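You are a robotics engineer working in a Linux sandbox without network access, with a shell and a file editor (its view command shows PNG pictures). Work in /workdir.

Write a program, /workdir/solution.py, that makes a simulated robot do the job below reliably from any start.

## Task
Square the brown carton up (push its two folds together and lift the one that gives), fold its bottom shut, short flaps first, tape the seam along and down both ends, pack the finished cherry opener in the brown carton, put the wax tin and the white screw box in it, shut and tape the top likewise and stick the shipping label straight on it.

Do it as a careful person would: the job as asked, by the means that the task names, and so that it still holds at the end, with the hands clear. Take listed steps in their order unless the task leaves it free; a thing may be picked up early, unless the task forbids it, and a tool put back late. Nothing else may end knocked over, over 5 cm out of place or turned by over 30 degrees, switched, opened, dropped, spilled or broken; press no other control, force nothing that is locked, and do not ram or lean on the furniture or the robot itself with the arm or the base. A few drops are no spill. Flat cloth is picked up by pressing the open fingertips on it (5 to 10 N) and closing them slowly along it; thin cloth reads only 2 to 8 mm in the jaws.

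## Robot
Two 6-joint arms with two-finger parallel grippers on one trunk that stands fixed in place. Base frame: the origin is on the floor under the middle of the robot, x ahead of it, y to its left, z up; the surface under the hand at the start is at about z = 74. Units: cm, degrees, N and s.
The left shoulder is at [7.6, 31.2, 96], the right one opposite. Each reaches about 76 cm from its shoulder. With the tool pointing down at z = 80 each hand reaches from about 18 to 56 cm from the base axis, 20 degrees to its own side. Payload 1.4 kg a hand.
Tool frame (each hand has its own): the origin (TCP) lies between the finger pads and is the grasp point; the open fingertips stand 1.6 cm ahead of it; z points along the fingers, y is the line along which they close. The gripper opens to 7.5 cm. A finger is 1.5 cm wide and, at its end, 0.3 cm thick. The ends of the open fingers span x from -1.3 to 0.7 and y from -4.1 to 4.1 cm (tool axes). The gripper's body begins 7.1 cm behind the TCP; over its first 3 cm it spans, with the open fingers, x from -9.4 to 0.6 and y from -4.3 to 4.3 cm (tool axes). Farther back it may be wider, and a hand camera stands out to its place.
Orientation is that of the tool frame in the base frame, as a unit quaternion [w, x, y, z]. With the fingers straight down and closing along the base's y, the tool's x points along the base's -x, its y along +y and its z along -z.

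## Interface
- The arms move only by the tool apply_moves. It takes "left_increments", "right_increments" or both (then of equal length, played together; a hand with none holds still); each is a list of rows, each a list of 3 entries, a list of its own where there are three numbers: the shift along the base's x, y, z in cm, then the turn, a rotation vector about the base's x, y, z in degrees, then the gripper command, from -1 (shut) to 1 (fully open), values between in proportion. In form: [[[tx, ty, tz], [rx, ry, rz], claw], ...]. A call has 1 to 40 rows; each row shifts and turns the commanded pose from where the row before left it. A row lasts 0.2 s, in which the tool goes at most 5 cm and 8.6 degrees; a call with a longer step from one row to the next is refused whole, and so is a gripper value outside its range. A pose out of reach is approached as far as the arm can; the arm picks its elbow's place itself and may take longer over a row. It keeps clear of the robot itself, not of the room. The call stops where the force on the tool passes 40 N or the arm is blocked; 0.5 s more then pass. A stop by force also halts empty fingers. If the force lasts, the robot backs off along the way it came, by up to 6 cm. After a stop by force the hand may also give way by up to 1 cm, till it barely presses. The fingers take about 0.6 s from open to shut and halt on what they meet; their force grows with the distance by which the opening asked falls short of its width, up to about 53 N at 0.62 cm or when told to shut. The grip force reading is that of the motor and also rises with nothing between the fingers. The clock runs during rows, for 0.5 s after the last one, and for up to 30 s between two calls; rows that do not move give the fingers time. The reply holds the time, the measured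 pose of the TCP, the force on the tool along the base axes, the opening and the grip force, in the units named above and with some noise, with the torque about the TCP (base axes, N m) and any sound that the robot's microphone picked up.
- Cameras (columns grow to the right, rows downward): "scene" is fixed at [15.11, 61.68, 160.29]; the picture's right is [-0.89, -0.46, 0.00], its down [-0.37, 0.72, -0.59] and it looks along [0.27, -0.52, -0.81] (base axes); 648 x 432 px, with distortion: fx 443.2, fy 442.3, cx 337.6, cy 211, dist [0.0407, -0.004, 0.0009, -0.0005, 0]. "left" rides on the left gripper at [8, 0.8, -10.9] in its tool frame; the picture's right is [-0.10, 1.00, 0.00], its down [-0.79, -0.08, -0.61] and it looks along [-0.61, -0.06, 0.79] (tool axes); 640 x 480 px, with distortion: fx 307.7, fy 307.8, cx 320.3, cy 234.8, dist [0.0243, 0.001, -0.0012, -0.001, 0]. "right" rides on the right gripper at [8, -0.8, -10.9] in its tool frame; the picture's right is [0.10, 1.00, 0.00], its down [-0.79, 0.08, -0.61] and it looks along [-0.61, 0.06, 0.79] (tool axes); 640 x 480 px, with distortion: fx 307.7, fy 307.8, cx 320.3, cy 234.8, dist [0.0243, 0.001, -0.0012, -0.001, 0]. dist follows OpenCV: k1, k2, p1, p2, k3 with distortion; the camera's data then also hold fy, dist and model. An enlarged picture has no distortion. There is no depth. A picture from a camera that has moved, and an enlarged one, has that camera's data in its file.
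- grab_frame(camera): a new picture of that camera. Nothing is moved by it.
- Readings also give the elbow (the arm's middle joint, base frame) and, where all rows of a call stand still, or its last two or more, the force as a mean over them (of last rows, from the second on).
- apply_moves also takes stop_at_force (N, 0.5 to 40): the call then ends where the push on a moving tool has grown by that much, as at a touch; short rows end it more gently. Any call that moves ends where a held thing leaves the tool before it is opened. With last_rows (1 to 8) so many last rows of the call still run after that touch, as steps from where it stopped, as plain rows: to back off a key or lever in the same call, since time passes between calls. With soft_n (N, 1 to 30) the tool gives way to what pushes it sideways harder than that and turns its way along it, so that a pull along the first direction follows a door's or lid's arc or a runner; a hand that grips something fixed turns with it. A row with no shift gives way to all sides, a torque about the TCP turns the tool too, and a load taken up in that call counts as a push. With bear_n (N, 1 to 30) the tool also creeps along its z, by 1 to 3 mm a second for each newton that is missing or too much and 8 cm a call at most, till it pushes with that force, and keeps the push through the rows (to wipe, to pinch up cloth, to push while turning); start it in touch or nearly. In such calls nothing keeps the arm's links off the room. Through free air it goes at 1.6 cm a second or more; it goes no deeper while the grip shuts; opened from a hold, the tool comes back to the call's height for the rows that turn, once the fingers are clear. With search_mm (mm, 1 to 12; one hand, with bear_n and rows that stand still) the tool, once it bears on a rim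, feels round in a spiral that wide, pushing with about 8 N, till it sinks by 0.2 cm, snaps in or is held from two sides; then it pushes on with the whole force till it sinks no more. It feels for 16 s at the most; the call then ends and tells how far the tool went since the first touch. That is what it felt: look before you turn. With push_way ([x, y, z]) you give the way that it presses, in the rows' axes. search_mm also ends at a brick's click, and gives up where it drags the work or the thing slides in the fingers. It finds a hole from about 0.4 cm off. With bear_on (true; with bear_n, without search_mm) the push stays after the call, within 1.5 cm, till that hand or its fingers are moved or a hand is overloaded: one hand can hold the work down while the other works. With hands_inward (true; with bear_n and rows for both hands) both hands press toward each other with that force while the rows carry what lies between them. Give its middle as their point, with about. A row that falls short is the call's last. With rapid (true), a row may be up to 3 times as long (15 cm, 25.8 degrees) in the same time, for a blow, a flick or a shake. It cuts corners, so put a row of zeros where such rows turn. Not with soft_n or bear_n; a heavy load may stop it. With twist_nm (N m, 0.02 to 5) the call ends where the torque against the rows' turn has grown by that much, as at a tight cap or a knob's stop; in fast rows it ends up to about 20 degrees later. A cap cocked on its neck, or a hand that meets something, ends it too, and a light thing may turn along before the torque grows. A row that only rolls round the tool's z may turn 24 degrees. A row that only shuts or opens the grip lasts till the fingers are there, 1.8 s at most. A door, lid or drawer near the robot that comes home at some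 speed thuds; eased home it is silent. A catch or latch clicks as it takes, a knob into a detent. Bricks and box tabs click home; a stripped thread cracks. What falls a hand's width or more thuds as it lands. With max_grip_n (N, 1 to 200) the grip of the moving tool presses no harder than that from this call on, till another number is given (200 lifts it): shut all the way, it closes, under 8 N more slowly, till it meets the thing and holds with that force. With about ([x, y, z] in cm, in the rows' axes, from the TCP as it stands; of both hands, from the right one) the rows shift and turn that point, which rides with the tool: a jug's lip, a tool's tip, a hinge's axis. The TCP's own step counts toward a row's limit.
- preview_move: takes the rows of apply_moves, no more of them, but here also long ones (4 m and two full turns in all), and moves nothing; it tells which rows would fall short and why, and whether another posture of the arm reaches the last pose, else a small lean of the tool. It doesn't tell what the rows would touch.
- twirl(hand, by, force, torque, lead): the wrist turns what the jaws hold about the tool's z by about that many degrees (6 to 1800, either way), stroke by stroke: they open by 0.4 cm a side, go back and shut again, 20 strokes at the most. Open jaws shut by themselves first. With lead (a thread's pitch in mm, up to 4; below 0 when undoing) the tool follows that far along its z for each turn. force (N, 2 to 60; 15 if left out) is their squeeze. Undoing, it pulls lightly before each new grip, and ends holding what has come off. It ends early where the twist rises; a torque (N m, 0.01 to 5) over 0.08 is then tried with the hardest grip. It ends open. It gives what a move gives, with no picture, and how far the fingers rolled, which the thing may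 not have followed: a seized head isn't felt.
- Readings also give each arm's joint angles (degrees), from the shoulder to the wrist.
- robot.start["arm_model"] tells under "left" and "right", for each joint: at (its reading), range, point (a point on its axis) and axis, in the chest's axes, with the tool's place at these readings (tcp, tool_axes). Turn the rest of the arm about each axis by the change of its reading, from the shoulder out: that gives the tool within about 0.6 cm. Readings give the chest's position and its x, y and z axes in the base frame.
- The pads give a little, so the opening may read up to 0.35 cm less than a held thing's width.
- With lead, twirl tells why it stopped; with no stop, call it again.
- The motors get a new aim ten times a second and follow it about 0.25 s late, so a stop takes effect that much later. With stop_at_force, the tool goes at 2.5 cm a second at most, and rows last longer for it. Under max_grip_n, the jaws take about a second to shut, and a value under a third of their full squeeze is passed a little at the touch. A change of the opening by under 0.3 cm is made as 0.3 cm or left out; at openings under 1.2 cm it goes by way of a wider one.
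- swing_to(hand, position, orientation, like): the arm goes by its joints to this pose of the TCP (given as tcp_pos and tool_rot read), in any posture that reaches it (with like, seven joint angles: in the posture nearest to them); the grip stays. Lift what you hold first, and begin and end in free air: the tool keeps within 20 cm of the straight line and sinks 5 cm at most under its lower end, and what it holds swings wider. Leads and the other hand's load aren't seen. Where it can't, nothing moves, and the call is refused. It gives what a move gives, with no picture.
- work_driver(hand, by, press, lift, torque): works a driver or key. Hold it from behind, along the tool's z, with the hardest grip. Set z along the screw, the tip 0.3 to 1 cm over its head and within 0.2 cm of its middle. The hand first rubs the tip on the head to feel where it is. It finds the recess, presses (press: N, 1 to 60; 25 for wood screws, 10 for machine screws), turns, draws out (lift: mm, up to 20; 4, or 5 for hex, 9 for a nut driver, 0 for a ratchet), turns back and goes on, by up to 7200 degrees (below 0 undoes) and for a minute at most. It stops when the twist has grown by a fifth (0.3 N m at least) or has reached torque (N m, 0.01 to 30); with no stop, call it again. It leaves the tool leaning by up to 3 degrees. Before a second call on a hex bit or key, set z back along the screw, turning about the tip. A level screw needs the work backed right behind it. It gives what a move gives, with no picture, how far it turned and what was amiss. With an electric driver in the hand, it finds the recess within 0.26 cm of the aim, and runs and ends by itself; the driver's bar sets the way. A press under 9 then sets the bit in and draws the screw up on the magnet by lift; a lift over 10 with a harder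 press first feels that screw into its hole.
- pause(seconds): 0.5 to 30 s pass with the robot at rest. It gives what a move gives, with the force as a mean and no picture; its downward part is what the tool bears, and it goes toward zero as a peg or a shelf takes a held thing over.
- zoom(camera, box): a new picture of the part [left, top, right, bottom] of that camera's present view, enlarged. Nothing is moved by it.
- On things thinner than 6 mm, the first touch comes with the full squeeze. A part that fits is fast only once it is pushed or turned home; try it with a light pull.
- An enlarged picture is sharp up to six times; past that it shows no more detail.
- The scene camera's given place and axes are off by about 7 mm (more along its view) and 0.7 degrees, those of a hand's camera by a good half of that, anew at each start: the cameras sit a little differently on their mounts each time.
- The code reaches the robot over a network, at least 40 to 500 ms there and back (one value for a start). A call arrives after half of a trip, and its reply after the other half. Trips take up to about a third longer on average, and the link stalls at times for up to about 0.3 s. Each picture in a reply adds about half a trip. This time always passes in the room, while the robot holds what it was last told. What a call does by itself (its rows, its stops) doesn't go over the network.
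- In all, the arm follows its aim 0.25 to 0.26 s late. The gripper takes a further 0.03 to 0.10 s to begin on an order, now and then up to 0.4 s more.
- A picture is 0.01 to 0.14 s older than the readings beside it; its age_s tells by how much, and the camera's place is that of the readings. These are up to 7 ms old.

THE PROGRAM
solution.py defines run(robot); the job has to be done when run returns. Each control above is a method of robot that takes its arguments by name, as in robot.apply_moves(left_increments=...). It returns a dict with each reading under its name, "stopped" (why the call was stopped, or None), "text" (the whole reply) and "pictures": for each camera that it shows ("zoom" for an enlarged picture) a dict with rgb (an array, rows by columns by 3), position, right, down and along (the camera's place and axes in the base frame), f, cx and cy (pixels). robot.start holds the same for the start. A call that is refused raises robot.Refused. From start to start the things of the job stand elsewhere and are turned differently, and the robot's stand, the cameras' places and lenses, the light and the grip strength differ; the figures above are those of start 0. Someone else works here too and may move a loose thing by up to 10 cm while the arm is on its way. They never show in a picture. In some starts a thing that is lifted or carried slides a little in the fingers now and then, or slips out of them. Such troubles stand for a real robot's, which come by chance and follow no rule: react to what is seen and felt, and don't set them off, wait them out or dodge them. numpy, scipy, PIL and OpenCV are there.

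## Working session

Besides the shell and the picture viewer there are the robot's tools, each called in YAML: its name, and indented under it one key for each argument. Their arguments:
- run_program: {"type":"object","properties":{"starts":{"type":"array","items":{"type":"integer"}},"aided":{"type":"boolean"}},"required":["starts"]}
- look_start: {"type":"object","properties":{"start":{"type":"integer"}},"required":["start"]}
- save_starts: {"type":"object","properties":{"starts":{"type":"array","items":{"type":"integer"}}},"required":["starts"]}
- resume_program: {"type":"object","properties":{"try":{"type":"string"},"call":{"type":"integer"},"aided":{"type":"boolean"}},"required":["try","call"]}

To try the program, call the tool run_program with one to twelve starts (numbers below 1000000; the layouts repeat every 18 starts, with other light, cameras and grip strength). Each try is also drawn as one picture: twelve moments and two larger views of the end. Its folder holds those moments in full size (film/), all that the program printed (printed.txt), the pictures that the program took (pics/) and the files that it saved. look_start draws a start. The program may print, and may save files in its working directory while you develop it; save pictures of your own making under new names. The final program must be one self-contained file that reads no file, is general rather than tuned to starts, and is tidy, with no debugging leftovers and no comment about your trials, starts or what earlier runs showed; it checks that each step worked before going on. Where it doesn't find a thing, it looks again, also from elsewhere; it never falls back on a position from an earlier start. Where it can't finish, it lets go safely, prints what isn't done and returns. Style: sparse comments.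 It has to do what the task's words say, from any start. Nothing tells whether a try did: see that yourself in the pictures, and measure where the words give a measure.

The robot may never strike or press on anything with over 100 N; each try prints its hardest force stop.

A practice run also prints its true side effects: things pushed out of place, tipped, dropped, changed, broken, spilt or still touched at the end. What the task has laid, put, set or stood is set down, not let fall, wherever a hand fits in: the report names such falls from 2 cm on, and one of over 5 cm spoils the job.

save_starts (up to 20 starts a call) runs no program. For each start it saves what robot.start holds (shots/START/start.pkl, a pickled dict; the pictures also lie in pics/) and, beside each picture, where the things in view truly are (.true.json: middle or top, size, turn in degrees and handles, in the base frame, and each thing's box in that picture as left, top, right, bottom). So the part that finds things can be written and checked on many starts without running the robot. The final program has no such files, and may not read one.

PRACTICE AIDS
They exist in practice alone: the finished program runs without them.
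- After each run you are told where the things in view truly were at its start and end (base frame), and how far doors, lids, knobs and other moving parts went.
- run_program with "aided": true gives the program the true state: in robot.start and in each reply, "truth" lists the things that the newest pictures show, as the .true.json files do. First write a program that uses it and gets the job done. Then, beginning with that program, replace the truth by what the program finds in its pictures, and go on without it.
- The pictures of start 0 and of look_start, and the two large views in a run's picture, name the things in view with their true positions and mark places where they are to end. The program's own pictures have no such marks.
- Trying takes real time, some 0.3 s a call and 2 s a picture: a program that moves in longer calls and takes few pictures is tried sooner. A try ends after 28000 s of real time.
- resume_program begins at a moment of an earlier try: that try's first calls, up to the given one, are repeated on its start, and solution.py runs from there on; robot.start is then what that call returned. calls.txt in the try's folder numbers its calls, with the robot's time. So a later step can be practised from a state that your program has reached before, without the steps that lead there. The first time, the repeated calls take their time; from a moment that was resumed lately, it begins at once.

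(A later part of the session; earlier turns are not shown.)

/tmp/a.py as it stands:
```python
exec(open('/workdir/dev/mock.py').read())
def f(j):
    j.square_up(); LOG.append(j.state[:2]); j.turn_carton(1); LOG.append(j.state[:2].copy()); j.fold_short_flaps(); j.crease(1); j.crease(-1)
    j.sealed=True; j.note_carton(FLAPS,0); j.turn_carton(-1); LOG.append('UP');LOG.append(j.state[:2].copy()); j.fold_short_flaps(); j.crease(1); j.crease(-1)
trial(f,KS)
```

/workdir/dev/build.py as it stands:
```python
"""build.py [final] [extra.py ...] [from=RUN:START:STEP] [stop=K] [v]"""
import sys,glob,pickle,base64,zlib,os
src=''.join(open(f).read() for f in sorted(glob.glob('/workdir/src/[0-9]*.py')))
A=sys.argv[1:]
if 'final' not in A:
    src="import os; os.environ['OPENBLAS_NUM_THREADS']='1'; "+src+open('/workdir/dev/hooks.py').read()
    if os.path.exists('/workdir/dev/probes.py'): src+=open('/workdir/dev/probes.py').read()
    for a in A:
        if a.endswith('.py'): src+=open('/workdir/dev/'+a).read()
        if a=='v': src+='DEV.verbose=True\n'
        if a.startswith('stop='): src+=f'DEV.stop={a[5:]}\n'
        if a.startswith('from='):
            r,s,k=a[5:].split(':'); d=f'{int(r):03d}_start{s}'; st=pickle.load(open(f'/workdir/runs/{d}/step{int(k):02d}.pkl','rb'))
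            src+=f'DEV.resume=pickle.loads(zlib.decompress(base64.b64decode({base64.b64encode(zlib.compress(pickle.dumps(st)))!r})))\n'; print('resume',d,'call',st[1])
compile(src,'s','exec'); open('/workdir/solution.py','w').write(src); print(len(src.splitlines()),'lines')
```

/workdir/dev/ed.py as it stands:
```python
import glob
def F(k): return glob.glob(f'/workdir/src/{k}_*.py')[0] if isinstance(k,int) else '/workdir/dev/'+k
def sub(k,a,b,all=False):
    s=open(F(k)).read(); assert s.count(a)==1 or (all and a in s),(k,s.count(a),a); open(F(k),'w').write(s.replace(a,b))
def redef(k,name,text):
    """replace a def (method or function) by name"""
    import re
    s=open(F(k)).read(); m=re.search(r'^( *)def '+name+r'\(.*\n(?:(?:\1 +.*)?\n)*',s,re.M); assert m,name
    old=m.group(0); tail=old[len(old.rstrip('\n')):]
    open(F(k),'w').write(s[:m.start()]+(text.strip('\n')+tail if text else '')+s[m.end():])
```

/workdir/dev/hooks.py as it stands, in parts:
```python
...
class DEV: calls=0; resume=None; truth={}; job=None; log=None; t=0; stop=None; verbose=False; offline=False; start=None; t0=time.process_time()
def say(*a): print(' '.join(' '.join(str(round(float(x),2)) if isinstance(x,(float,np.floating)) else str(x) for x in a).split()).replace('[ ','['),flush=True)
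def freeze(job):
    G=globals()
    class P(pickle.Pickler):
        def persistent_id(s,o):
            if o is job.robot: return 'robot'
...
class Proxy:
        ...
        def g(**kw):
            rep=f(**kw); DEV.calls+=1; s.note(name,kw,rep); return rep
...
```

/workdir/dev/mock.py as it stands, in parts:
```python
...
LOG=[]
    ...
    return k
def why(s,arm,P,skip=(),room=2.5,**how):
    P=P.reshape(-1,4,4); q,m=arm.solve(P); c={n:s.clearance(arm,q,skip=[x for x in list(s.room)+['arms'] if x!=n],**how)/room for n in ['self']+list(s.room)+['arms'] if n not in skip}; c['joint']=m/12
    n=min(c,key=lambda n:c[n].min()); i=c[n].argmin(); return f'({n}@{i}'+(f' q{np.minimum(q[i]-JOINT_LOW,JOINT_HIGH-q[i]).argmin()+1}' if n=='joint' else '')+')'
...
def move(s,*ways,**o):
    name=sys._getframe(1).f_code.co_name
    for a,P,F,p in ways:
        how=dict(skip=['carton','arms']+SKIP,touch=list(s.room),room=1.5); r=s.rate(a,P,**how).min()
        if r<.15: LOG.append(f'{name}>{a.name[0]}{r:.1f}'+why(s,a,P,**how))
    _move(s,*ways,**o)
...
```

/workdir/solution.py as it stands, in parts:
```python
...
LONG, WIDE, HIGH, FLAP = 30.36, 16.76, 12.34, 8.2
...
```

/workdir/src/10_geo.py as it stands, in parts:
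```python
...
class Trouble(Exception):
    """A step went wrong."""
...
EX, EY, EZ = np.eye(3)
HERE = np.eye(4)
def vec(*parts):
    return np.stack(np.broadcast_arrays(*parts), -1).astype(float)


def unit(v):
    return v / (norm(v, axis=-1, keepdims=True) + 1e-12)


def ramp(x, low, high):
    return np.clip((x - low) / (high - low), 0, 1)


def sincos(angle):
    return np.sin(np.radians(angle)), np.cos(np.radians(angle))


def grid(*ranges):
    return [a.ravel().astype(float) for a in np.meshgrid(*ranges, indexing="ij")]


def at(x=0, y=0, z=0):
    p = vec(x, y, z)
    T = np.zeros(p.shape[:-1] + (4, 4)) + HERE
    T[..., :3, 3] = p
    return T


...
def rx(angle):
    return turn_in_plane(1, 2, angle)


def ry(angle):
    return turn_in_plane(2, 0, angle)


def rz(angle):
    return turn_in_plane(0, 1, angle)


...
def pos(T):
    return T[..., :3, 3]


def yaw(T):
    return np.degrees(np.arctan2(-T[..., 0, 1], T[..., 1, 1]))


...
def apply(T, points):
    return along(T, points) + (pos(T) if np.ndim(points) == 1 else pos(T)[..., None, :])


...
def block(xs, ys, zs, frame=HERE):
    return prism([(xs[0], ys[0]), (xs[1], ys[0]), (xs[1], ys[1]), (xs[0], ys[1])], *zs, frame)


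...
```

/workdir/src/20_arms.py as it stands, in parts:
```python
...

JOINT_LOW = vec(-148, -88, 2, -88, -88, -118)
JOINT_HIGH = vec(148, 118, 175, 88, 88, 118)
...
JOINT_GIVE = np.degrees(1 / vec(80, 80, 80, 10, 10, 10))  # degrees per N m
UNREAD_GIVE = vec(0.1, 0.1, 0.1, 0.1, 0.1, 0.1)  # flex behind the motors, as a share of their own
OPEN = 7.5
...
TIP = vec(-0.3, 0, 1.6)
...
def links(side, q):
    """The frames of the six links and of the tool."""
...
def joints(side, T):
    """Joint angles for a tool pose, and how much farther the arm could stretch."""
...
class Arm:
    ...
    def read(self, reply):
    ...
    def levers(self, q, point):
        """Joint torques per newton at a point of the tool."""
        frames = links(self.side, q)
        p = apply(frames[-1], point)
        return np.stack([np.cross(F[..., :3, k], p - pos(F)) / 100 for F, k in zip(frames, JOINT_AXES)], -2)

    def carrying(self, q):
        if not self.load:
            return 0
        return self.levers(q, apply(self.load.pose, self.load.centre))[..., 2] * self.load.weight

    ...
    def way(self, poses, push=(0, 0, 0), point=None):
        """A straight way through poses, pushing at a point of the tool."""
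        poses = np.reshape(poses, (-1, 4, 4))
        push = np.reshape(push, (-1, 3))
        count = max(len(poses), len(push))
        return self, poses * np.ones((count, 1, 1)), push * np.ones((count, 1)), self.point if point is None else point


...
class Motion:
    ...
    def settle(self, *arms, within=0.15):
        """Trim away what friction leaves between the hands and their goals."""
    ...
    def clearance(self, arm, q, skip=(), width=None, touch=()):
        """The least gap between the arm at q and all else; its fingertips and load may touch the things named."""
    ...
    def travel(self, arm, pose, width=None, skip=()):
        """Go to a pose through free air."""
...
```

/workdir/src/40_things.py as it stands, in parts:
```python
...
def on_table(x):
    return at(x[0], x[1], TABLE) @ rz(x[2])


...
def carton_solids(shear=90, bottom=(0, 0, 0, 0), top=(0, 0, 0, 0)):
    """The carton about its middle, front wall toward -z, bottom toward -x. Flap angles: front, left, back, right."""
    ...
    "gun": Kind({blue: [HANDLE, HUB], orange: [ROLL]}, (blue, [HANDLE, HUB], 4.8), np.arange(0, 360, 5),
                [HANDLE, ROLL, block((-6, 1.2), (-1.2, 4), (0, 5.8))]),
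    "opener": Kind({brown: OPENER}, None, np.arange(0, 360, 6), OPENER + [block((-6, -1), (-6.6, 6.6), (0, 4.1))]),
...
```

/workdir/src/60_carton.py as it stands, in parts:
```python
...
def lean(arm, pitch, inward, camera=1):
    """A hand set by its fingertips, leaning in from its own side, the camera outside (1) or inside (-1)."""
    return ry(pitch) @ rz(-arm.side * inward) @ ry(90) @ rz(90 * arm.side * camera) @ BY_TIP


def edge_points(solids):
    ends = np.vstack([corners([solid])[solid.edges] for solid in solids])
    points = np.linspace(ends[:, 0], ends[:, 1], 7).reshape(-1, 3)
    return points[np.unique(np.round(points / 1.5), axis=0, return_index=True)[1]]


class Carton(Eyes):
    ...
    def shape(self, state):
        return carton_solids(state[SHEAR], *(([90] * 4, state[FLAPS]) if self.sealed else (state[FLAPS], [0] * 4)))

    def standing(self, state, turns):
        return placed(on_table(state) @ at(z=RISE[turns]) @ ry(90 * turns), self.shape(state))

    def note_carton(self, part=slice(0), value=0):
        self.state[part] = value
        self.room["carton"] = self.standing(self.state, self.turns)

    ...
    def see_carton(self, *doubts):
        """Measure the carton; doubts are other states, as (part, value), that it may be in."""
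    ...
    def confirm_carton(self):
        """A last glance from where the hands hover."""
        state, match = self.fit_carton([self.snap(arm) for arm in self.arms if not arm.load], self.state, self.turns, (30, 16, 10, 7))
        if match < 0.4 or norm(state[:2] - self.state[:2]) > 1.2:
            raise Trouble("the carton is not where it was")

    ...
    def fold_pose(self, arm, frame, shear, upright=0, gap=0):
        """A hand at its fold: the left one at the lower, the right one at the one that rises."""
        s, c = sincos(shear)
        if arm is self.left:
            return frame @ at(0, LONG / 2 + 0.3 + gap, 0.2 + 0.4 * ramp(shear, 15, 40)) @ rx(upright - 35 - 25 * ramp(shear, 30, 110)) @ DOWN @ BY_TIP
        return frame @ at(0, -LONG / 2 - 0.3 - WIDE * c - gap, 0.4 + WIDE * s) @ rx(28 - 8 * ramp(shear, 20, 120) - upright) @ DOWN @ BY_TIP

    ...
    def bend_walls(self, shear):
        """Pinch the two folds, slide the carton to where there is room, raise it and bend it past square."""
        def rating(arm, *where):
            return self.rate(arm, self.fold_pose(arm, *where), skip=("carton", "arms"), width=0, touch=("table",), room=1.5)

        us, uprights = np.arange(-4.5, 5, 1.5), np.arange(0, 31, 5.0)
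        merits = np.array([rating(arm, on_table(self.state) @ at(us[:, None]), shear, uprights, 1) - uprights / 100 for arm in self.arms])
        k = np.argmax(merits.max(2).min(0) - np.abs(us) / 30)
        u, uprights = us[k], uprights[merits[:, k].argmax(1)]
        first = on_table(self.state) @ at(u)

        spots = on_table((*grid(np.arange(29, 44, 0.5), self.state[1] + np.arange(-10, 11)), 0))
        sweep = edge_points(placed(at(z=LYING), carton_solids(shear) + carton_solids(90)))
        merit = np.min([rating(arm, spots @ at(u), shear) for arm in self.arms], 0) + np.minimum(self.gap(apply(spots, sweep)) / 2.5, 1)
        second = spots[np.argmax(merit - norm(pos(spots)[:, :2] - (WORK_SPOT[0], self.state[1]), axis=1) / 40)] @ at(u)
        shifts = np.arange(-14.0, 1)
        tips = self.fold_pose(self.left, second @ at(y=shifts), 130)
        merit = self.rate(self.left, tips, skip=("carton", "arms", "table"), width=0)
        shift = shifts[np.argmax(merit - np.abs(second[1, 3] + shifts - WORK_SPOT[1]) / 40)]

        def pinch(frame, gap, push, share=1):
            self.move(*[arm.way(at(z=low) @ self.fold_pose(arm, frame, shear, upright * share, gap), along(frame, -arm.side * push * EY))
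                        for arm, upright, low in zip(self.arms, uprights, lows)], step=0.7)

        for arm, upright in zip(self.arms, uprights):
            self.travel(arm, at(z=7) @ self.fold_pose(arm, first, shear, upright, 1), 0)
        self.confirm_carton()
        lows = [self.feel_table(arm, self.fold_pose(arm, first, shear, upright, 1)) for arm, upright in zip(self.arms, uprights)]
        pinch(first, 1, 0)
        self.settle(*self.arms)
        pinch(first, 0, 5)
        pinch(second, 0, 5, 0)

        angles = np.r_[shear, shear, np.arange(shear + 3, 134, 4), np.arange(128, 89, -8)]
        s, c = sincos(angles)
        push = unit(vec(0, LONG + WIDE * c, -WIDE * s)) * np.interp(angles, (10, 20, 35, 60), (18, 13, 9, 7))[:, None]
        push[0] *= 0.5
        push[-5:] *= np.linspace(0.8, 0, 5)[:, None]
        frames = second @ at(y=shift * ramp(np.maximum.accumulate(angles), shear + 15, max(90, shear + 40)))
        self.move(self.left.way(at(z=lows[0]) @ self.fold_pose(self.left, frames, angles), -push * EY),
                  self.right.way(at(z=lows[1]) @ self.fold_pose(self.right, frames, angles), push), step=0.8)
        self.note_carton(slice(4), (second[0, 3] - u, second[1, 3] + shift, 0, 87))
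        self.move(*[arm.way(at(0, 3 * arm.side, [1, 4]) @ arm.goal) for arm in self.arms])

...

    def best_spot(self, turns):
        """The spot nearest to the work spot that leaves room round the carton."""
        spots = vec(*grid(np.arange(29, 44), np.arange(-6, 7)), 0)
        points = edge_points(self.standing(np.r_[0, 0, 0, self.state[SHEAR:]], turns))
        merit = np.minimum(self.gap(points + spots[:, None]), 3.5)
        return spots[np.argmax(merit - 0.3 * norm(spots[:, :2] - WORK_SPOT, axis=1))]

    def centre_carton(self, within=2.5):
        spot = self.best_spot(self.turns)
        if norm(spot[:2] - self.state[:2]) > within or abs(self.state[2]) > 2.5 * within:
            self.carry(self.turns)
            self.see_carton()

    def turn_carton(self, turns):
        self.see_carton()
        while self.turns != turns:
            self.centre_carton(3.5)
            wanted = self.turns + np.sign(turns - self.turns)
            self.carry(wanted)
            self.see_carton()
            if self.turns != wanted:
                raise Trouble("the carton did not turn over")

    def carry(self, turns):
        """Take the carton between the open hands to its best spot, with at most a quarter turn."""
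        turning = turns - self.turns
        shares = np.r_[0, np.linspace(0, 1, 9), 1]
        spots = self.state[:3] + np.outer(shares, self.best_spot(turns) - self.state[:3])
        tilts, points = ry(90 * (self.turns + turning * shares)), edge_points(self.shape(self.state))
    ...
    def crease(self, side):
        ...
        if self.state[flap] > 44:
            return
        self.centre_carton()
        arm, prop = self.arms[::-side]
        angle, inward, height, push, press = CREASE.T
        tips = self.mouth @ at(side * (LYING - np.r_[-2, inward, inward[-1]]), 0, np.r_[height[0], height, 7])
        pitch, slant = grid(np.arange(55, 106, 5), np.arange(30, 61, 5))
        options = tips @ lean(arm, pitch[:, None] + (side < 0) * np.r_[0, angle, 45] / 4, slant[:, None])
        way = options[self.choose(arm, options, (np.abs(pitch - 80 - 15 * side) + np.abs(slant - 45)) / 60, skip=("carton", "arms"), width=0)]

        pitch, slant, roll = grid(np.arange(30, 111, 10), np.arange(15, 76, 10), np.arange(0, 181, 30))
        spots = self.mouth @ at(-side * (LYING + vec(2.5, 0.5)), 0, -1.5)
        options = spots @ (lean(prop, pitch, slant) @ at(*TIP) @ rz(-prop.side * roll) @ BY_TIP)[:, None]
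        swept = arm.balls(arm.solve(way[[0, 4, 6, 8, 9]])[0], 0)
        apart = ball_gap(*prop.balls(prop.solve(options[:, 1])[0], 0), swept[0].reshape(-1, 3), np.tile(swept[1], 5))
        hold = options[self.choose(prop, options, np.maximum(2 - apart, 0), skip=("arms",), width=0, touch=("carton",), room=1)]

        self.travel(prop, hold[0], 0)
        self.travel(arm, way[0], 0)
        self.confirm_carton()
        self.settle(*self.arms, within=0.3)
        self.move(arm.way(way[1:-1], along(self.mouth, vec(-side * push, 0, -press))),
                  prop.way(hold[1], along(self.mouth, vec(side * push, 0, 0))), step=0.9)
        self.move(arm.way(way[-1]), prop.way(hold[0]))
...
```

```bash
cd /workdir && python3 - <<'E'
exec(open('/workdir/dev/ed.py').read())
redef(20,'solve','''
    def solve(self, T, push=0 * EZ, point=TIP):
        """Joint angles for a pose and their margin to the limits, below 0 if it is out of reach."""
        q, spare = joints(self.side, inv(self.base) @ T)
        motors = np.array([q - self.offset, self.motors(q, push, point)])
        return q, np.minimum(np.minimum(motors - JOINT_LOW, JOINT_HIGH - motors).min((0, -1)), 6 * spare)
''')
redef(20,'command','''
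    def motors(self, q, push, point):
        """The angles to ask for, so that the soft joints stand at q while the hand pushes."""
        torque = (self.levers(q, point) * push[..., None, :]).sum(-1) if push.any() else 0
        return q - self.offset + (torque + self.carrying(q)) * JOINT_GIVE * (1 + UNREAD_GIVE)

    def command(self, q, push):
        return links(self.side, np.clip(self.motors(q, push, self.point) + self.trim, JOINT_LOW + 0.5, JOINT_HIGH - 0.5))[-1]
''')
sub(20,'vec(-148, -88, 2, -88, -88, -118)','vec(-148, -88, 18, -88, -88, -118)')
redef(20,'rate','''
    def rate(self, arm, poses, room=2.5, push=0 * EZ, point=TIP, **how):
        """How comfortably the arm stands at each pose: 1 at best, below 0 where it cannot."""
        q, margin = arm.solve(poses, push, point)
        rating = np.asarray(np.minimum(margin / 12, 1))
        near = rating > -0.5
        rating[near] = np.minimum(rating[near], self.clearance(arm, q[near], **how) / room)
        return rating
''')
redef(20,'choose','''
    def best(self, arm, ways, cost=0, **how):
        """The best of several ways, each a stack of poses: its rating and its number."""
        rating = self.rate(arm, ways, **how).reshape(len(ways), -1).min(1)
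        k = np.argmax(np.minimum(rating, 4 * rating - 1) - cost)
        return rating[k], k

    def choose(self, arm, ways, cost=0, **how):
        rating, k = self.best(arm, ways, cost, **how)
        if rating < -0.2:
            raise Trouble(f"the {arm.name} hand has no room to work")
        return ways[k]
''')
redef(60,'centre_carton','''
    def centre_carton(self, within=2.5):
        self.slide_carton(self.best_spot(), within)

    def slide_carton(self, spot, within):
        if norm(spot[:2] - self.state[:2]) > within or abs(self.state[2]) > 2.5 * within:
            self.carry(spot, self.turns)
''')
sub(60,'def best_spot(self, turns):','def best_spot(self):')
sub(60,'self.state[SHEAR:]], turns))','self.state[SHEAR:]], self.turns))')
redef(60,'turn_carton','''
    def turn_carton(self, turns):
        self.see_carton()
        while self.turns != turns:
            wanted = self.turns + np.sign(turns - self.turns)
            spots = vec(*grid([34, 37, 40], [-6, -3, 0, 3]), 0)
            best = -9, None
            for spot in [self.state[:3] * (1, 1, 0)] + sorted(spots, key=lambda p: norm(p[:2] - WORK_SPOT)):
                if best[0] < 0.55:
                    best = max(best, (self.plan_carry(spot, spot, wanted)[0], spot), key=lambda b: b[0])
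            self.slide_carton(best[1], 1.2)
            self.carry(best[1], wanted)
            if self.turns != wanted:
                raise Trouble("the carton did not turn over")
''')
redef(60,'carry','''
    def plan_carry(self, start, end, turns):
        """How well both open hands can take the carton from spot to spot with at most a quarter turn, and their ways."""
        turning = turns - self.turns
        shares = vec(0, 0, 0.25, 0.5, 0.75, 1, 1)
        tilts, points = ry(90 * (self.turns + turning * shares)), edge_points(self.shape(self.state))
        lift = vec(0, 2, 2, 2, 2, 2, 0) * abs(turning)
        path = on_table((start + np.outer(shares, end - start)).T) @ at(z=lift - apply(tilts, points)[..., 2].min(1)) @ tilts
        shifts = np.arange(-6, 6.1, 0.5)[:, None]
        gaps = np.minimum(self.gap(apply(at(shifts * (lift > 0)) @ path, points)), 2.5)
        shifts = shifts[(gaps - 0.1 * np.abs(shifts)).argmax(0), 0]
        path = at(shifts) @ path @ inv(tilts[3]) @ at(z=2.5 if turning else 1)

        path = path[[0, 0, 0, 1, 2, 3, 4, 5, 6, 6, 6]]
        apart, squeeze = np.r_[2, np.zeros(9), 2], np.r_[0, 0, np.ones(7), 0, 0]
        pitch, inward, camera = grid(np.arange(50, 101, 5), (50, 56, 63, 72), (-1, 1))
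        rating, ways = gaps.max(0).min() / 1.5, []
        for arm in self.arms:
            options = path @ at(y=arm.side * (LONG / 2 + 0.6 + apart)) @ lean(arm, pitch, inward + 2 * camera, camera)[:, None]
            push = squeeze[:, None] * (0.7 * EZ - 8 * arm.side * path[:, :3, 1])
            own, k = self.best(arm, options, push=push, skip=("carton", "arms"), width=OPEN)
            rating, ways = min(rating, own), ways + [(arm, options[k], push)]
        return rating, ways

    def carry(self, spot, turns):
        rating, ways = self.plan_carry(self.state[:3], spot, turns)
        if rating < -0.3:
            raise Trouble("there is no room to take hold of the carton")
        for arm, poses, _ in ways:
            self.travel(arm, poses[0], OPEN)
        self.confirm_carton()
        self.settle(*self.arms, within=0.3)
        self.move(*[arm.way(poses, push) for arm, poses, push in ways], step=1.0, spin=4)
        self.turns = turns
        self.note_carton(slice(3), spot)
        self.see_carton()
''')
sub(60,'way = options[self.choose(arm, options, (np.abs(pitch - 80 - 15 * side) + np.abs(slant - 45)) / 60, skip=("carton", "arms"), width=0)]',
 'way = self.choose(arm, options, (np.abs(pitch - 80 - 15 * side) + np.abs(slant - 45)) / 60, skip=("carton", "arms"), width=0)')
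sub(60,'hold = options[self.choose(prop, options, np.maximum(2 - apart, 0), skip=("arms",), width=0, touch=("carton",), room=1)]',
 'hold = self.choose(prop, options, np.maximum(2 - apart, 0), push=8 * side * EX, skip=("arms",), width=0, touch=("carton",), room=1)')
redef('mock.py','choose','''
def choose(s,arm,ways,cost=0,**how):
    r,k=s.best(arm,ways,cost,**how); name=sys._getframe(1).f_code.co_name
    if r<WARN: LOG.append(f'{name}:{arm.name[0]}{r:.1f}'+why(s,arm,ways[k],**how))
    return ways[k]
''')
sub('mock.py','room=2.5,**how):\n    P=P.reshape(-1,4,4); q,m=arm.solve(P);','room=2.5,push=0*EZ,point=TIP,**how):\n    P=P.reshape(-1,4,4); q,m=arm.solve(P,push,point);')
sub('mock.py','touch=list(s.room),room=1.5)','touch=list(s.room),room=1.5,push=F,point=p)')
sub('mock.py','r<.15','r<.3')
E
sed -i 's/LOG.append(j.state\[:2\]);/LOG.append(j.state[:2].copy());/' /tmp/a.py; (dev/py /tmp/a.py 0 1 2 3 4 5 6 7 8 > /tmp/o1 & dev/py /tmp/a.py 9 10 11 12 13 14 15 16 17 > /tmp/o2; wait; cat /tmp/o1 /tmp/o2)
```

```text
0 [ 35.5 -12.6] [37. -6.] crease:r0.4(carton@1) UP | 305s cpu11
1 pinch>l0.1(opener@0) bend_walls>l0.1(opener@0) [31.  -5.2] carry>r0.1(joint@7 q4) !! there is no room to take hold of the carton carry<turn_carton | 171s cpu8
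2 bend_walls>l0.2(opener@0) [32.5 -5.1] [37.  0.] crease:r0.4(carton@1) UP [34. -3.] | 280s cpu11
3 [ 34. -13.] carry>r0.3(joint@7 q4) [34. -6.] crease:r0.4(carton@1) carry>r0.3(joint@3 q4) UP !! the left arm finds no free way route<travel<look<see_carton<carry<slide_carton<centre_carton<fold_short_flaps | 251s cpu12
4 [ 41.  -13.8] [37. -6.] crease:r0.4(carton@1) UP | 308s cpu13
5 [33.5 -1.2] [37.  0.] crease:r0.4(carton@1) UP | 264s cpu10
6 [40.  -0.3] [37.  0.] crease:r0.4(carton@1) UP [37. -3.] | 286s cpu10
7 [32.5 -5.8] [37. -3.] crease:r0.4(carton@1) UP | 290s cpu11
8 feel_table>r-0.3(gun@0) feel_table>r-1.3(gun@0) pinch>r-0.9(gun@0) pinch>r-0.7(gun@0) pinch>l0.1(opener@0) bend_walls>l0.1(opener@0) [31.5 -4. ] carry>r0.2(joint@7 q4) carry>r0.2(joint@3 q4) carry>r-0.1(joint@7 q3) UP [34. -3.] | 286s cpu12
9 [39.5  0.2] [37.  0.] crease:r0.4(carton@1) UP | 258s cpu9
10 feel_table>r0.1(gun@0) pinch>l0.1(opener@0) bend_walls>l0.1(opener@0) [ 36.  -16.3] [37. -6.] UP [34. -6.] | 297s cpu13
11 [32.5 -8.2] [37.  0.] crease:r0.4(carton@1) UP [34.  0.] | 283s cpu9
12 [41.  -3.8] [37.  0.] crease:r0.4(carton@1) UP [34. -6.] | 306s cpu15
13 [ 39.5 -13.8] [37. -6.] crease:r0.4(carton@1) UP | 311s cpu12
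14 [40.5 -7.5] [37. -3.] crease:r0.4(carton@1) UP [34. -3.] | 310s cpu12
15 [35. -1.] [37.  0.] crease:r0.4(carton@1) UP | 253s cpu10
16 [43.5  0.2] [37.  0.] crease:r0.4(carton@1) UP [37. -3.] | 283s cpu11
17 [39.5 -8.8] [37. -6.] crease:r0.4(carton@1) UP [34. -3.] | 311s cpu13
```

```bash
cd /workdir && python3 - <<'E'
exec(open('/workdir/dev/ed.py').read())
sub(40,'[HANDLE, ROLL, block((-6, 1.2), (-1.2, 4), (0, 5.8))]),','''[HANDLE, block((-6, 1.2), (-1.2, 4), (0, 5.8))]
                + [block((-5, 5), (-2.7, 2.7), (0, 5.4), at(-10.6, 5.95) @ rz(angle)) for angle in (0, 60, 120)]),''')
redef(60,'best_spot','''
    def best_spot(self, near, turns):
        """The nearest spot that leaves room round the square carton."""
        shifts = vec(*grid(np.arange(-8, 3, 0.5), np.arange(-4, 5)), 0)
        points = edge_points(self.standing(np.r_[near[:2], 0, 90, self.state[FLAPS]], turns))
        merit = np.minimum(self.gap(points + shifts[:, None]), 3) - 0.1 * norm(shifts, axis=1)
        return vec(*near[:2], 0) + shifts[merit.argmax()]
''')
sub(60,'self.best_spot(), within','self.best_spot(WORK_SPOT, self.turns), within')
redef(60,'turn_carton','''
    def turning_spots(self, near, turns):
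        """Where the next quarter turn is best begun and ended."""
        best = (-9,)
        for spot in [near] + sorted(vec(*grid([34, 37, 40], [-6, -3, 0, 3])), key=lambda p: norm(p - WORK_SPOT)):
            if best[0] < 0.55:
                ends = self.best_spot(spot, self.turns), self.best_spot(spot, turns)
                best = max(best, (self.plan_carry(*ends, turns)[0], ends), key=lambda b: b[0])
        return best[1]

    def turn_carton(self, turns):
        self.see_carton()
        while self.turns != turns:
            wanted = self.turns + np.sign(turns - self.turns)
            start, end = self.turning_spots(self.state, wanted)
            if self.plan_carry(self.state[:3], end, wanted)[0] < 0.4:
                self.slide_carton(start, 1)
            self.carry(end, wanted)
            if self.turns != wanted:
                raise Trouble("the carton did not turn over")
''')
sub(60,'edge_points(self.shape(self.state))','edge_points(self.shape(90, self.state[FLAPS]))')
redef(60,'shape','''
    def shape(self, shear, flaps):
        return carton_solids(shear, *(([90] * 4, flaps) if self.sealed else (flaps, [0] * 4)))
''')
sub(60,'self.shape(state))','self.shape(state[SHEAR], state[FLAPS]))')
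sub(60,'rx(upright - 35 - 25 * ramp(shear, 30, 110))','rx(upright - np.clip(shear - 60, 35, 60))')
s=open(F(60)).read()
a=s.index('        angles = np.r_[shear, shear'); b=s.index('        self.move(*[arm.way(at(0, 3 * arm.side')
s=s[:a]+'''        rising = np.linspace(shear, 133, 30)
        angles = np.r_[shear, rising, 124, 115, 106, 98, 98, 88]
        s, c = sincos(angles)
        force = np.r_[9, np.interp(rising, (10, 20, 35, 60), (18, 13, 9, 7)), 6, 5, 4, 2.5, 2.5, 0]
        push = unit(vec(0, LONG + WIDE * c, -WIDE * s)) * force[:, None]
        frames = second @ at(y=shift * ramp(np.maximum.accumulate(angles), shear + 15, max(90, shear + 30)))
        frames[-2:] = on_table(last) @ at(u)
        self.move(self.left.way(at(z=lows[0]) @ self.fold_pose(self.left, frames, angles), -push * EY),
                  self.right.way(at(z=lows[1]) @ self.fold_pose(self.right, frames, angles), push), step=0.8)
        self.note_carton(slice(4), (*last, 87))
'''+s[b:]
s=s.replace('        first = on_table(self.state) @ at(u)\n','        first, last = on_table(self.state) @ at(u), self.turning_spots(WORK_SPOT, 1)[0]\n')
s=s.replace('(WORK_SPOT[0], self.state[1])','(last[0], self.state[1])').replace('shifts - WORK_SPOT[1]','shifts - last[1]')
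open(F(60),'w').write(s)
E
cat > dev/both <<'E'
#!/bin/bash
cd /workdir; dev/py $1 0 1 2 3 4 5 6 7 8 > /tmp/o1 2>&1 & dev/py $1 9 10 11 12 13 14 15 16 17 > /tmp/o2 2>&1; wait; cat /tmp/o1 /tmp/o2
E
chmod +x dev/both; dev/both /tmp/a.py
```

```text
0 [37. -6.] crease:r0.4(carton@1) UP | 286s cpu13
1 [31.  0.] carry>r0.3(gun@10) UP [35.  3.] | 280s cpu15
2 pinch>l0.3(opener@0) bend_walls>l0.3(opener@0) [37.  0.] crease:r0.4(carton@1) UP [34. -3.] | 274s cpu10
3 [34. -6.] carry>r0.3(joint@7 q4) crease:r0.4(carton@1) carry>r0.3(joint@3 q4) UP [37. -6.] | 289s cpu15
4 [37. -6.] crease:r0.4(carton@1) UP | 301s cpu15
5 [37.  0.] crease:r0.4(carton@1) UP | 247s cpu11
6 [37.  0.] crease:r0.4(carton@1) UP [37. -3.] | 261s cpu9
7 [34. -3.] crease:r0.4(carton@1) UP | 281s cpu13
8 feel_table>r0.1(gun@0) pinch>r0.2(gun@0) [32. -4.] carry>l0.3(joint@10 q4) [36.  0.] crease:r0.4(carton@1) carry>l0.3(joint@0 q4) carry>r0.2(joint@7 q3) UP [34.  0.] | 267s cpu15
9 [37.  0.] crease:r0.4(carton@1) UP | 239s cpu10
10 pinch>l0.1(opener@0) pinch>r0.2(gun@0) bend_walls>l0.1(opener@0) bend_walls>r0.2(gun@0) [36.5 -4. ] UP [40. -4.] | 255s cpu13
11 bend_walls>l0.1(opener@35) [37.  0.] crease:r0.4(carton@1) UP [34.  0.] | 273s cpu9
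12 [37.  0.] crease:r0.4(carton@1) UP [34. -3.] | 292s cpu15
13 bend_walls>l0.1(opener@35) [37. -6.] crease:r0.4(carton@1) UP | 290s cpu15
14 [37. -3.] crease:r0.4(carton@1) UP [34. -3.] | 297s cpu12
15 [37.  0.] crease:r0.4(carton@1) UP | 241s cpu11
16 [37.  0.] crease:r0.4(carton@1) UP [37. -3.] | 261s cpu9
17 [37. -6.] crease:r0.4(carton@1) UP [34. -3.] | 294s cpu16
```

```bash
cd /workdir && cat > dev/probes.py <<'E'
def tr(n):
    t=DEV.truth.get(n); return t if t and t.get('call',0)>=DEV.calls-6 else None
def true_carton(job):
    c=tr('brown carton')
    if not c: return None
    now=lambda n:(tr('brown carton '+n) or {}).get('now',np.nan)
    f=tr('brown carton front top flap'); g=tr('brown carton front bottom flap')
    ax=-vec(*f['axis']) if f else vec(*g['axis']) if g else None
    y=np.degrees(np.arctan2(-ax[0],ax[1])) if ax is not None else c['yaw']+90
    P=getattr(job,'G',HERE)@at(*c['centre'])@rz(y)@at(job.turns*8.38)
    return np.r_[pos(P)[:2],yaw(P),now('left wall'),[now(f'{w} {"top" if job.sealed else "bottom"} flap') for w in('front','left','back','right')]],c['tilt'],c['centre'][2]
def wrap(cls,name):
    def deco(f):
        old=getattr(cls,name); setattr(cls,name,lambda s,*a,**k: f(lambda: old(s,*a,**k),s,*a,**k))
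    return deco
def ints(a): return ' '.join('?' if x!=x else str(int(round(x))) for x in a)
@wrap(Job,'look_round')
def _(go,s):
    go(); c=DEV.truth.get('brown carton')
    if c: s.G=on_table(s.state)@inv(on_table((*c['centre'][:2],c['yaw']+90)))
    say('found',s.state[:3],*[f'{n[:3]} {thing_error(s,n)}' for n in s.place if n!='table'])
TRUE={'leaflet':('leaflet',rz(90)@at(-9.65)),'gun':('blue tape gun',at(14.1,-5.1)),'opener':('finished cherry opener',rz(180)),'tin':('wax tin',HERE),'label':('shipping label',rz(90)),'box':('white screw box',HERE)}
def thing_error(s,n):
    t=DEV.truth.get(TRUE[n][0])
    if not t or not hasattr(s,'G'): return ints((*pos(s.place[n])[:2],yaw(s.place[n])))
    e=inv(s.G@on_table((*t['centre'][:2],t['yaw']))@TRUE[n][1])@s.place[n]
    return f'{e[0,3]:.1f},{e[1,3]:.1f},{0 if n=="tin" else (yaw(e)+90)%180-90:.0f}'
DEV.fits=[]
@wrap(Job,'fit_carton')
def _(go,s,*a): r=go(); DEV.fits.append(r); return r
@wrap(Job,'see_carton')
def _(go,s,*a):
    DEV.fits.clear(); was=s.state.copy()
    try: go()
    finally:
        t=true_carton(s)
        if DEV.fits: say(f' #{DEV.calls} see k{s.turns}',s.state[:3],ints(s.state[3:]),'d',(s.state-was)[:3],f'm{max(f[1] for f in DEV.fits):.2f}/{len(DEV.fits)}',*(('| e',(s.state-t[0])[:3],ints(t[0][3:]),'tilt',t[1]) if t else ()))
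@wrap(Job,'confirm_carton')
def _(go,s):
    DEV.fits.clear()
    try: go()
    finally:
        for x,m in DEV.fits[-1:]:
            if m<.6 or norm((x-s.state)[:2])>.7: say(f' #{DEV.calls} confirm',(x-s.state)[:4],m)
@wrap(Job,'feel_table')
def _(go,s,arm,p):
    r=go()
    if not DEV.offline: say(' low',arm.name[0],r)
    return r
E
cat > dev/pr <<'E'
#!/bin/bash
# pr [run] [grep pattern] : printed output of the newest (or given) run
cd /workdir/runs; r=${1:-$(ls | tail -1 | cut -c1-3)}; [ "$r" = "-" ] && r=$(ls | tail -1 | cut -c1-3)
for d in $(ls -d $(printf %03d $((10#$r)))_* | sort -V); do echo "--- $d"; grep -v '^\s*$' $d/printed.txt | grep -E -- "${2:-.}" | tail -${3:-400} | cut -c1-220; done
E
chmod +x dev/pr; python3 dev/build.py
```

```text
1309 lines
```

run_program:
  starts: [1,9,10]
  aided: true

```text
start 1: the program ran to its end; ended at 130 s after 64 calls; force stops 0; side effects: none; picture: runs/049_start1/film.png
truly, at the start (base frame, cm): brown carton middle [29.4, 4.8, 74.2], turned -83.0 degrees; finished cherry opener middle [27.2, 32.7, 76.0], turned -180.0 degrees; brown carton inside top [24.0, 4.1, 82.6], turned -83.0 degrees; wax tin middle [47.8, 42.0, 75.1], turned -175.0 degrees; white screw box middle [49.1, 34.0, 75.0], turned 23.0 degrees; shipping label middle [54.3, -34.8, 81.5], turned -85.0 degrees; brown carton back wall middle [31.4, -11.6, 75.1], turned to 178.0 degrees (shut 90.0, open 0.0); brown carton back bottom flap middle [21.2, -12.8, 75.1], turned to 0.0 degrees (shut 90.0, open 0.0); brown carton front bottom flap middle [19.2, 3.6, 74.2], turned to 0.0 degrees (shut 90.0, open 0.0); brown carton back top flap middle [41.5, -10.4, 75.1], turned to 0.0 degrees (shut 90.0, open 0.0); brown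 carton left wall middle [28.6, 11.5, 74.9], turned to 2.0 degrees (shut 90.0, open 0.0); brown carton front top flap middle [39.6, 6.0, 74.2], turned to 0.0 degrees (shut 90.0, open 0.0); brown carton left bottom flap middle [18.8, 10.3, 74.9], turned to 0.0 degrees (shut 90.0, open 0.0); brown carton left top flap middle [38.4, 12.7, 74.9], turned to 0.0 degrees (shut 90.0, open 0.0); leaflet middle [56.4, 8.3, 87.3], turned -89.0 degrees; blue tape gun middle [30.4, -37.6, 76.9], turned 10.0 degrees
truly, at the end (base frame, cm): brown carton middle [30.7, -7.0, 74.2], turned -92.0 degrees; finished cherry opener middle [27.2, 32.7, 76.0], turned -180.0 degrees; wax tin middle [47.8, 42.0, 75.1], turned -175.0 degrees; white screw box middle [49.1, 34.0, 75.0], turned 23.0 degrees; shipping label middle [54.3, -34.8, 81.5], turned -85.0 degrees; brown carton back wall middle [30.5, -12.1, 90.2], turned to 108.3 degrees (shut 90.0, open 0.0); brown carton back top flap middle [40.8, -12.5, 90.3], turned to -1.2 degrees (shut 90.0, open 0.0); brown carton back bottom flap middle [20.3, -11.8, 90.2], turned to 0.0 degrees (shut 90.0, open 0.0); brown carton left wall middle [31.1, 5.6, 82.3], turned to 71.7 degrees (shut 90.0, open 0.0); brown carton left bottom flap middle [21.3, 6.0, 82.3], turned to 0.0 degrees (shut 90.0, open 0.0); brown carton left top flap middle [41.0, 5.2, 82.2], turned to 1.2 degrees (shut 90.0, open 0.0); brown carton right wall middle [30.1, -24.7, 82.1], turned to 71.7 degrees (shut 90.0, open 0.0); brown carton right top flap middle [40.0, -25.0, 82.1], turned to -0.0 degrees (shut 90.0, open 0.0); brown carton right bottom flap middle [20.2, -24.4, 82.1], turned to -0.0 degrees (shut 90.0, open 0.0); leaflet middle [56.4, 8.3, 87.3],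 turned -89.0 degrees; brown carton front top flap middle [41.0, -7.3, 74.2], turned to 0.0 degrees (shut 90.0, open 0.0)
truly, parts that move: brown carton back wall turns from 90 (shut) to 0 (open) degrees: 178 at the start, 79.3 to 178 on the way, 108.3 at the end; brown carton back bottom flap turns from 90 (shut) to 0 (open) degrees: 0 at the start, 0 to 0 on the way, 0 at the end; brown carton front bottom flap turns from 90 (shut) to 0 (open) degrees: 0 at the start, 0 to 1 on the way, 1 at the end; brown carton back top flap turns from 90 (shut) to 0 (open) degrees: 0 at the start, -1.2 to 0 on the way, -1.2 at the end; brown carton left wall turns from 90 (shut) to 0 (open) degrees: 2 at the start, 2 to 100.7 on the way, 71.7 at the end; brown carton front top flap turns from 90 (shut) to 0 (open) degrees: 0 at the start, 0 to 0 on the way, 0 at the end; brown carton left bottom flap turns from 90 (shut) to 0 (open) degrees: 0 at the start, 0 to 0 on the way, 0 at the end; brown carton left top flap turns from 90 (shut) to 0 (open) degrees: 0 at the start, 0 to 1.2 on the way, 1.2 at the end

start 9: the program ran to its end; ended at 137 s after 63 calls; force stops 0; side effects: none; picture: runs/049_start9/film.png
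truly, at the start (base frame, cm): brown carton middle [39.5, 12.2, 74.2], turned -90.0 degrees; finished cherry opener middle [39.0, 39.0, 76.0], turned 180.0 degrees; brown carton inside top [34.0, 12.2, 82.6], turned -90.0 degrees; wax tin middle [60.0, 28.4, 75.1], turned 12.0 degrees; white screw box middle [68.7, 40.5, 75.0], turned -148.0 degrees; shipping label middle [64.5, -29.0, 81.5], turned -90.0 degrees; brown carton back bottom flap middle [29.2, -4.2, 75.1], turned to 0.0 degrees (shut 90.0, open 0.0); brown carton back wall middle [39.5, -4.2, 75.1], turned to 178.0 degrees (shut 90.0, open 0.0); brown carton front bottom flap middle [29.2, 12.2, 74.2], turned to 0.0 degrees (shut 90.0, open 0.0); brown carton back top flap middle [49.8, -4.2, 75.1], turned to 0.0 degrees (shut 90.0, open 0.0); brown carton left bottom flap middle [29.6, 19.0, 74.9], turned to 0.0 degrees (shut 90.0, open 0.0); wax rag middle [53.5, 69.3, 90.1], its own corners [[42.7, 79.8, 90.1], [42.8, 59.1, 90.1], [63.7, 59.1, 90.1], [63.6, 79.9, 90.1]], 100% lying open; brown carton left wall middle [39.5, 19.0, 74.9], turned to 2.0 degrees (shut 90.0, open 0.0); brown carton front top flap middle [49.8, 12.2, 74.2], turned to 0.0 degrees (shut 90.0, open 0.0); blue tape gun middle [40.4, -32.6, 76.9], turned 10.0 degrees; brown carton left top flap middle [49.4, 19.0, 74.9], turned to 0.0 degrees (shut 90.0, open 0.0)
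truly, at the end (base frame, cm): brown carton middle [36.8, 10.3, 74.2], turned -83.0 degrees; finished cherry opener middle [39.0, 39.0, 76.0], turned 180.0 degrees; brown carton inside top [31.3, 9.6, 82.6], turned -83.0 degrees; wax tin middle [60.0, 28.4, 75.1], turned 12.0 degrees; white screw box middle [68.7, 40.5, 75.0], turned -148.0 degrees; shipping label middle [64.5, -29.0, 81.5], turned -90.0 degrees; brown carton back bottom flap middle [28.7, -7.4, 75.1], turned to 0.0 degrees (shut 90.0, open 0.0); brown carton left wall middle [35.9, 17.0, 74.9], turned to 2.0 degrees (shut 90.0, open 0.0); brown carton back wall middle [38.9, -6.0, 75.1], turned to 178.0 degrees (shut 90.0, open 0.0); brown carton left bottom flap middle [26.1, 15.7, 74.9], turned to 0.0 degrees (shut 90.0, open 0.0); brown carton front bottom flap middle [26.6, 9.0, 74.2], turned to 0.0 degrees (shut 90.0, open 0.0); brown carton left top flap middle [45.7, 18.3, 74.9], turned to 0.0 degrees (shut 90.0, open 0.0); brown carton front top flap middle [46.9, 11.6, 74.2], turned to 0.0 degrees (shut 90.0, open 0.0); brown carton back top flap middle [49.1, -4.7, 75.1], turned to 0.0 degrees (shut 90.0, open 0.0); blue tape gun middle [40.4, -32.6, 76.9], turned 10.0 degrees; label feeder middle [67.1, -29.0, 77.7], turned -90.0 degrees
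truly, parts that move: brown carton back bottom flap turns from 90 (shut) to 0 (open) degrees: 0 at the start, 0 to 0 on the way, 0 at the end; brown carton back wall turns from 90 (shut) to 0 (open) degrees: 178 at the start, 178 to 178 on the way, 178 at the end; brown carton front bottom flap turns from 90 (shut) to 0 (open) degrees: 0 at the start, 0 to 0 on the way, 0 at the end; brown carton back top flap turns from 90 (shut) to 0 (open) degrees: 0 at the start, 0 to 0 on the way, 0 at the end; brown carton left bottom flap turns from 90 (shut) to 0 (open) degrees: 0 at the start, 0 to 0 on the way, 0 at the end; brown carton left wall turns from 90 (shut) to 0 (open) degrees: 2 at the start, 2 to 2 on the way, 2 at the end; brown carton front top flap turns from 90 (shut) to 0 (open) degrees: 0 at the start, 0 to 0 on the way, 0 at the end; brown carton left top flap turns from 90 (shut) to 0 (open) degrees: 0 at the start, 0 to 0 on the way, 0 at the end

start 10: the program ran to its end; ended at 131 s after 63 calls; force stops 0; side effects: none; picture: runs/049_start10/film.png
truly, at the start (base frame, cm): brown carton middle [35.7, -8.3, 74.2], turned -96.0 degrees; finished cherry opener middle [31.1, 21.9, 76.0], turned -179.0 degrees; brown carton inside top [30.3, -7.8, 82.6], turned -96.0 degrees; wax tin middle [50.5, 25.0, 75.1], turned 150.0 degrees; white screw box middle [62.9, 28.1, 75.0], turned 23.0 degrees; shipping label middle [65.0, -45.5, 81.5], turned -81.0 degrees; blue tape gun middle [35.4, -47.6, 76.9], turned 10.0 degrees; brown carton left wall middle [36.3, -1.6, 74.9], turned to 2.0 degrees (shut 90.0, open 0.0); brown carton left bottom flap middle [26.5, -0.6, 74.9], turned to 0.0 degrees (shut 90.0, open 0.0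); brown carton left top flap middle [46.2, -2.6, 74.9], turned to 0.0 degrees (shut 90.0, open 0.0); brown carton right bottom flap middle [23.6, -30.5, 74.5], turned to -0.0 degrees (shut 90.0, open 0.0); brown carton right wall middle [33.4, -31.5, 74.5], turned to 2.0 degrees (shut 90.0, open 0.0); brown carton front bottom flap middle [25.5, -7.3, 74.2], turned to 0.0 degrees (shut 90.0, open 0.0); brown carton back bottom flap middle [23.9, -23.7, 75.1], turned to 0.0 degrees (shut 90.0, open 0.0); brown carton back wall middle [34.1, -24.7, 75.1], turned to 178.0 degrees (shut 90.0, open 0.0); brown carton front top flap middle [45.9, -9.3, 74.2], turned to 0.0 degrees (shut 90.0, open 0.0)
truly, at the end (base frame, cm): brown carton middle [33.8, -16.5, 74.2], turned -94.0 degrees; finished cherry opener middle [31.1, 21.9, 76.0], turned -179.0 degrees; wax tin middle [50.5, 25.0, 75.1], turned 150.0 degrees; white screw box middle [62.9, 28.1, 75.0], turned 23.0 degrees; shipping label middle [65.0, -45.5, 81.5], turned -81.0 degrees; brown carton back wall middle [33.4, -21.5, 90.2], turned to 107.9 degrees (shut 90.0, open 0.0); brown carton back bottom flap middle [23.2, -20.7, 90.2], turned to 0.0 degrees (shut 90.0, open 0.0); brown carton back top flap middle [43.6, -22.3, 90.2], turned to 0.0 degrees (shut 90.0, open 0.0); brown carton left wall middle [34.8, -3.9, 82.3], turned to 72.1 degrees (shut 90.0, open 0.0); brown carton right wall middle [32.4, -34.2, 82.2], turned to 72.1 degrees (shut 90.0, open 0.0); brown carton left top flap middle [44.6, -4.6, 82.3], turned to 0.0 degrees (shut 90.0, open 0.0); brown carton left bottom flap middle [24.9, -3.1, 82.3], turned to 0.0 degrees (shut 90.0, open 0.0); brown carton right bottom flap middle [22.6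, -33.4, 82.1], turned to -0.0 degrees (shut 90.0, open 0.0); brown carton right top flap middle [42.3, -34.9, 82.1], turned to -0.0 degrees (shut 90.0, open 0.0); brown carton front bottom flap middle [23.6, -15.7, 74.2], turned to 0.0 degrees (shut 90.0, open 0.0); brown carton front top flap middle [44.0, -17.3, 74.2], turned to 0.2 degrees (shut 90.0, open 0.0)
truly, parts that move: brown carton left wall turns from 90 (shut) to 0 (open) degrees: 2 at the start, 2 to 106.3 on the way, 72.1 at the end; brown carton left bottom flap turns from 90 (shut) to 0 (open) degrees: 0 at the start, 0 to 0 on the way, 0 at the end; brown carton left top flap turns from 90 (shut) to 0 (open) degrees: 0 at the start, 0 to 0 on the way, 0 at the end; brown carton right bottom flap turns from 90 (shut) to 0 (open) degrees: -0 at the start, -0 to -0 on the way, -0 at the end; brown carton right wall turns from 90 (shut) to 0 (open) degrees: 2 at the start, 2 to 106.3 on the way, 72.1 at the end; brown carton front bottom flap turns from 90 (shut) to 0 (open) degrees: 0 at the start, 0 to 0 on the way, 0 at the end; brown carton back bottom flap turns from 90 (shut) to 0 (open) degrees: 0 at the start, 0 to 0 on the way, 0 at the end; brown carton back wall turns from 90 (shut) to 0 (open) degrees: 178 at the start, 73.7 to 178 on the way, 107.9 at the end
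```

```bash
cd /workdir && dev/pr
```

```text
--- 049_start1
== 0 look round #0 t0 cpu0
found [28.3 4.5 6.4] lea 0.2,0.0,1 gun 0.8,0.5,2 ope -0.1,0.3,0 tin -0.0,-0.3,0 lab -0.0,0.1,-0 box 0.0,0.4,0
== 1 square the carton up #36 t67 cpu6
#40 see k0 [28.1 4.6 6.3] 3 0 0 0 0 d [-0.2 0. -0.1] m1.01/1 | e [-0.2 0. 0. ] 2 0 0 0 0 tilt 0
low l -0.37
low r -0.43
#64 see k0 [29.6 -7.2 -1.5] 72 0 -1 -1 0 d [-1.4 -6.2 -1.5] m0.93/3 | e [0. 0.1 0.8] 72 1 0 0 ? tilt 0
Stopped: the carton is not square. Not done: square the carton up; turn its bottom up; fold the bottom's short flaps; fold the bottom's long flaps.
--- 049_start9
== 0 look round #0 t0 cpu0
found [39.4 11.9 -1. ] lea 0.5,-0.1,-0 gun 0.1,0.2,1 ope -0.1,0.1,-1 tin -0.1,-0.0,0 lab -0.4,-0.1,0 box 0.1,-0.0,4
== 1 square the carton up #36 t74 cpu6
#40 see k0 [39.4 12.1 -1.2] 3 0 -1 1 0 d [0. 0.2 -0.2] m1.00/1 | e [0. 0.2 -0.2] 2 0 0 0 ? tilt 0
#44 confirm [0.8 -0.1 0.6 -3.1] 0.99
low l -0.27
low r 0.16
#63 see k0 [36.3 10.1 6.5] 3 0 -1 0 0 d [2.3 10.1 6.5] m0.93/2 | e [-0.3 0.1 0. ] 2 0 0 0 0 tilt 0
Stopped: the carton is not square. Not done: square the carton up; turn its bottom up; fold the bottom's short flaps; fold the bottom's long flaps.
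--- 049_start10
== 0 look round #0 t0 cpu0
found [34.4 -7.7 -3.9] lea 0.2,0.1,-1 gun 0.2,0.5,2 ope 0.4,0.5,-2 tin -0.2,-0.4,0 lab -0.4,-0.0,-1 box 0.6,0.1,1
== 1 square the carton up #36 t68 cpu6
#40 see k0 [34.2 -7.6 -4.1] 3 -1 0 0 0 d [-0.2 0.1 -0.2] m0.72/1 | e [-0.2 0.1 -0.5] 2 0 0 0 ? tilt 0
low l -0.33
low r -0.19
#63 see k0 [32.8 -16. -3. ] 72 -1 1 0 0 d [-2.7 -13. -3. ] m0.96/16 | e [-0.1 0. -0.6] 72 0 0 0 0 tilt 0
Stopped: the carton is not square. Not done: square the carton up; turn its bottom up; fold the bottom's short flaps; fold the bottom's long flaps.
```

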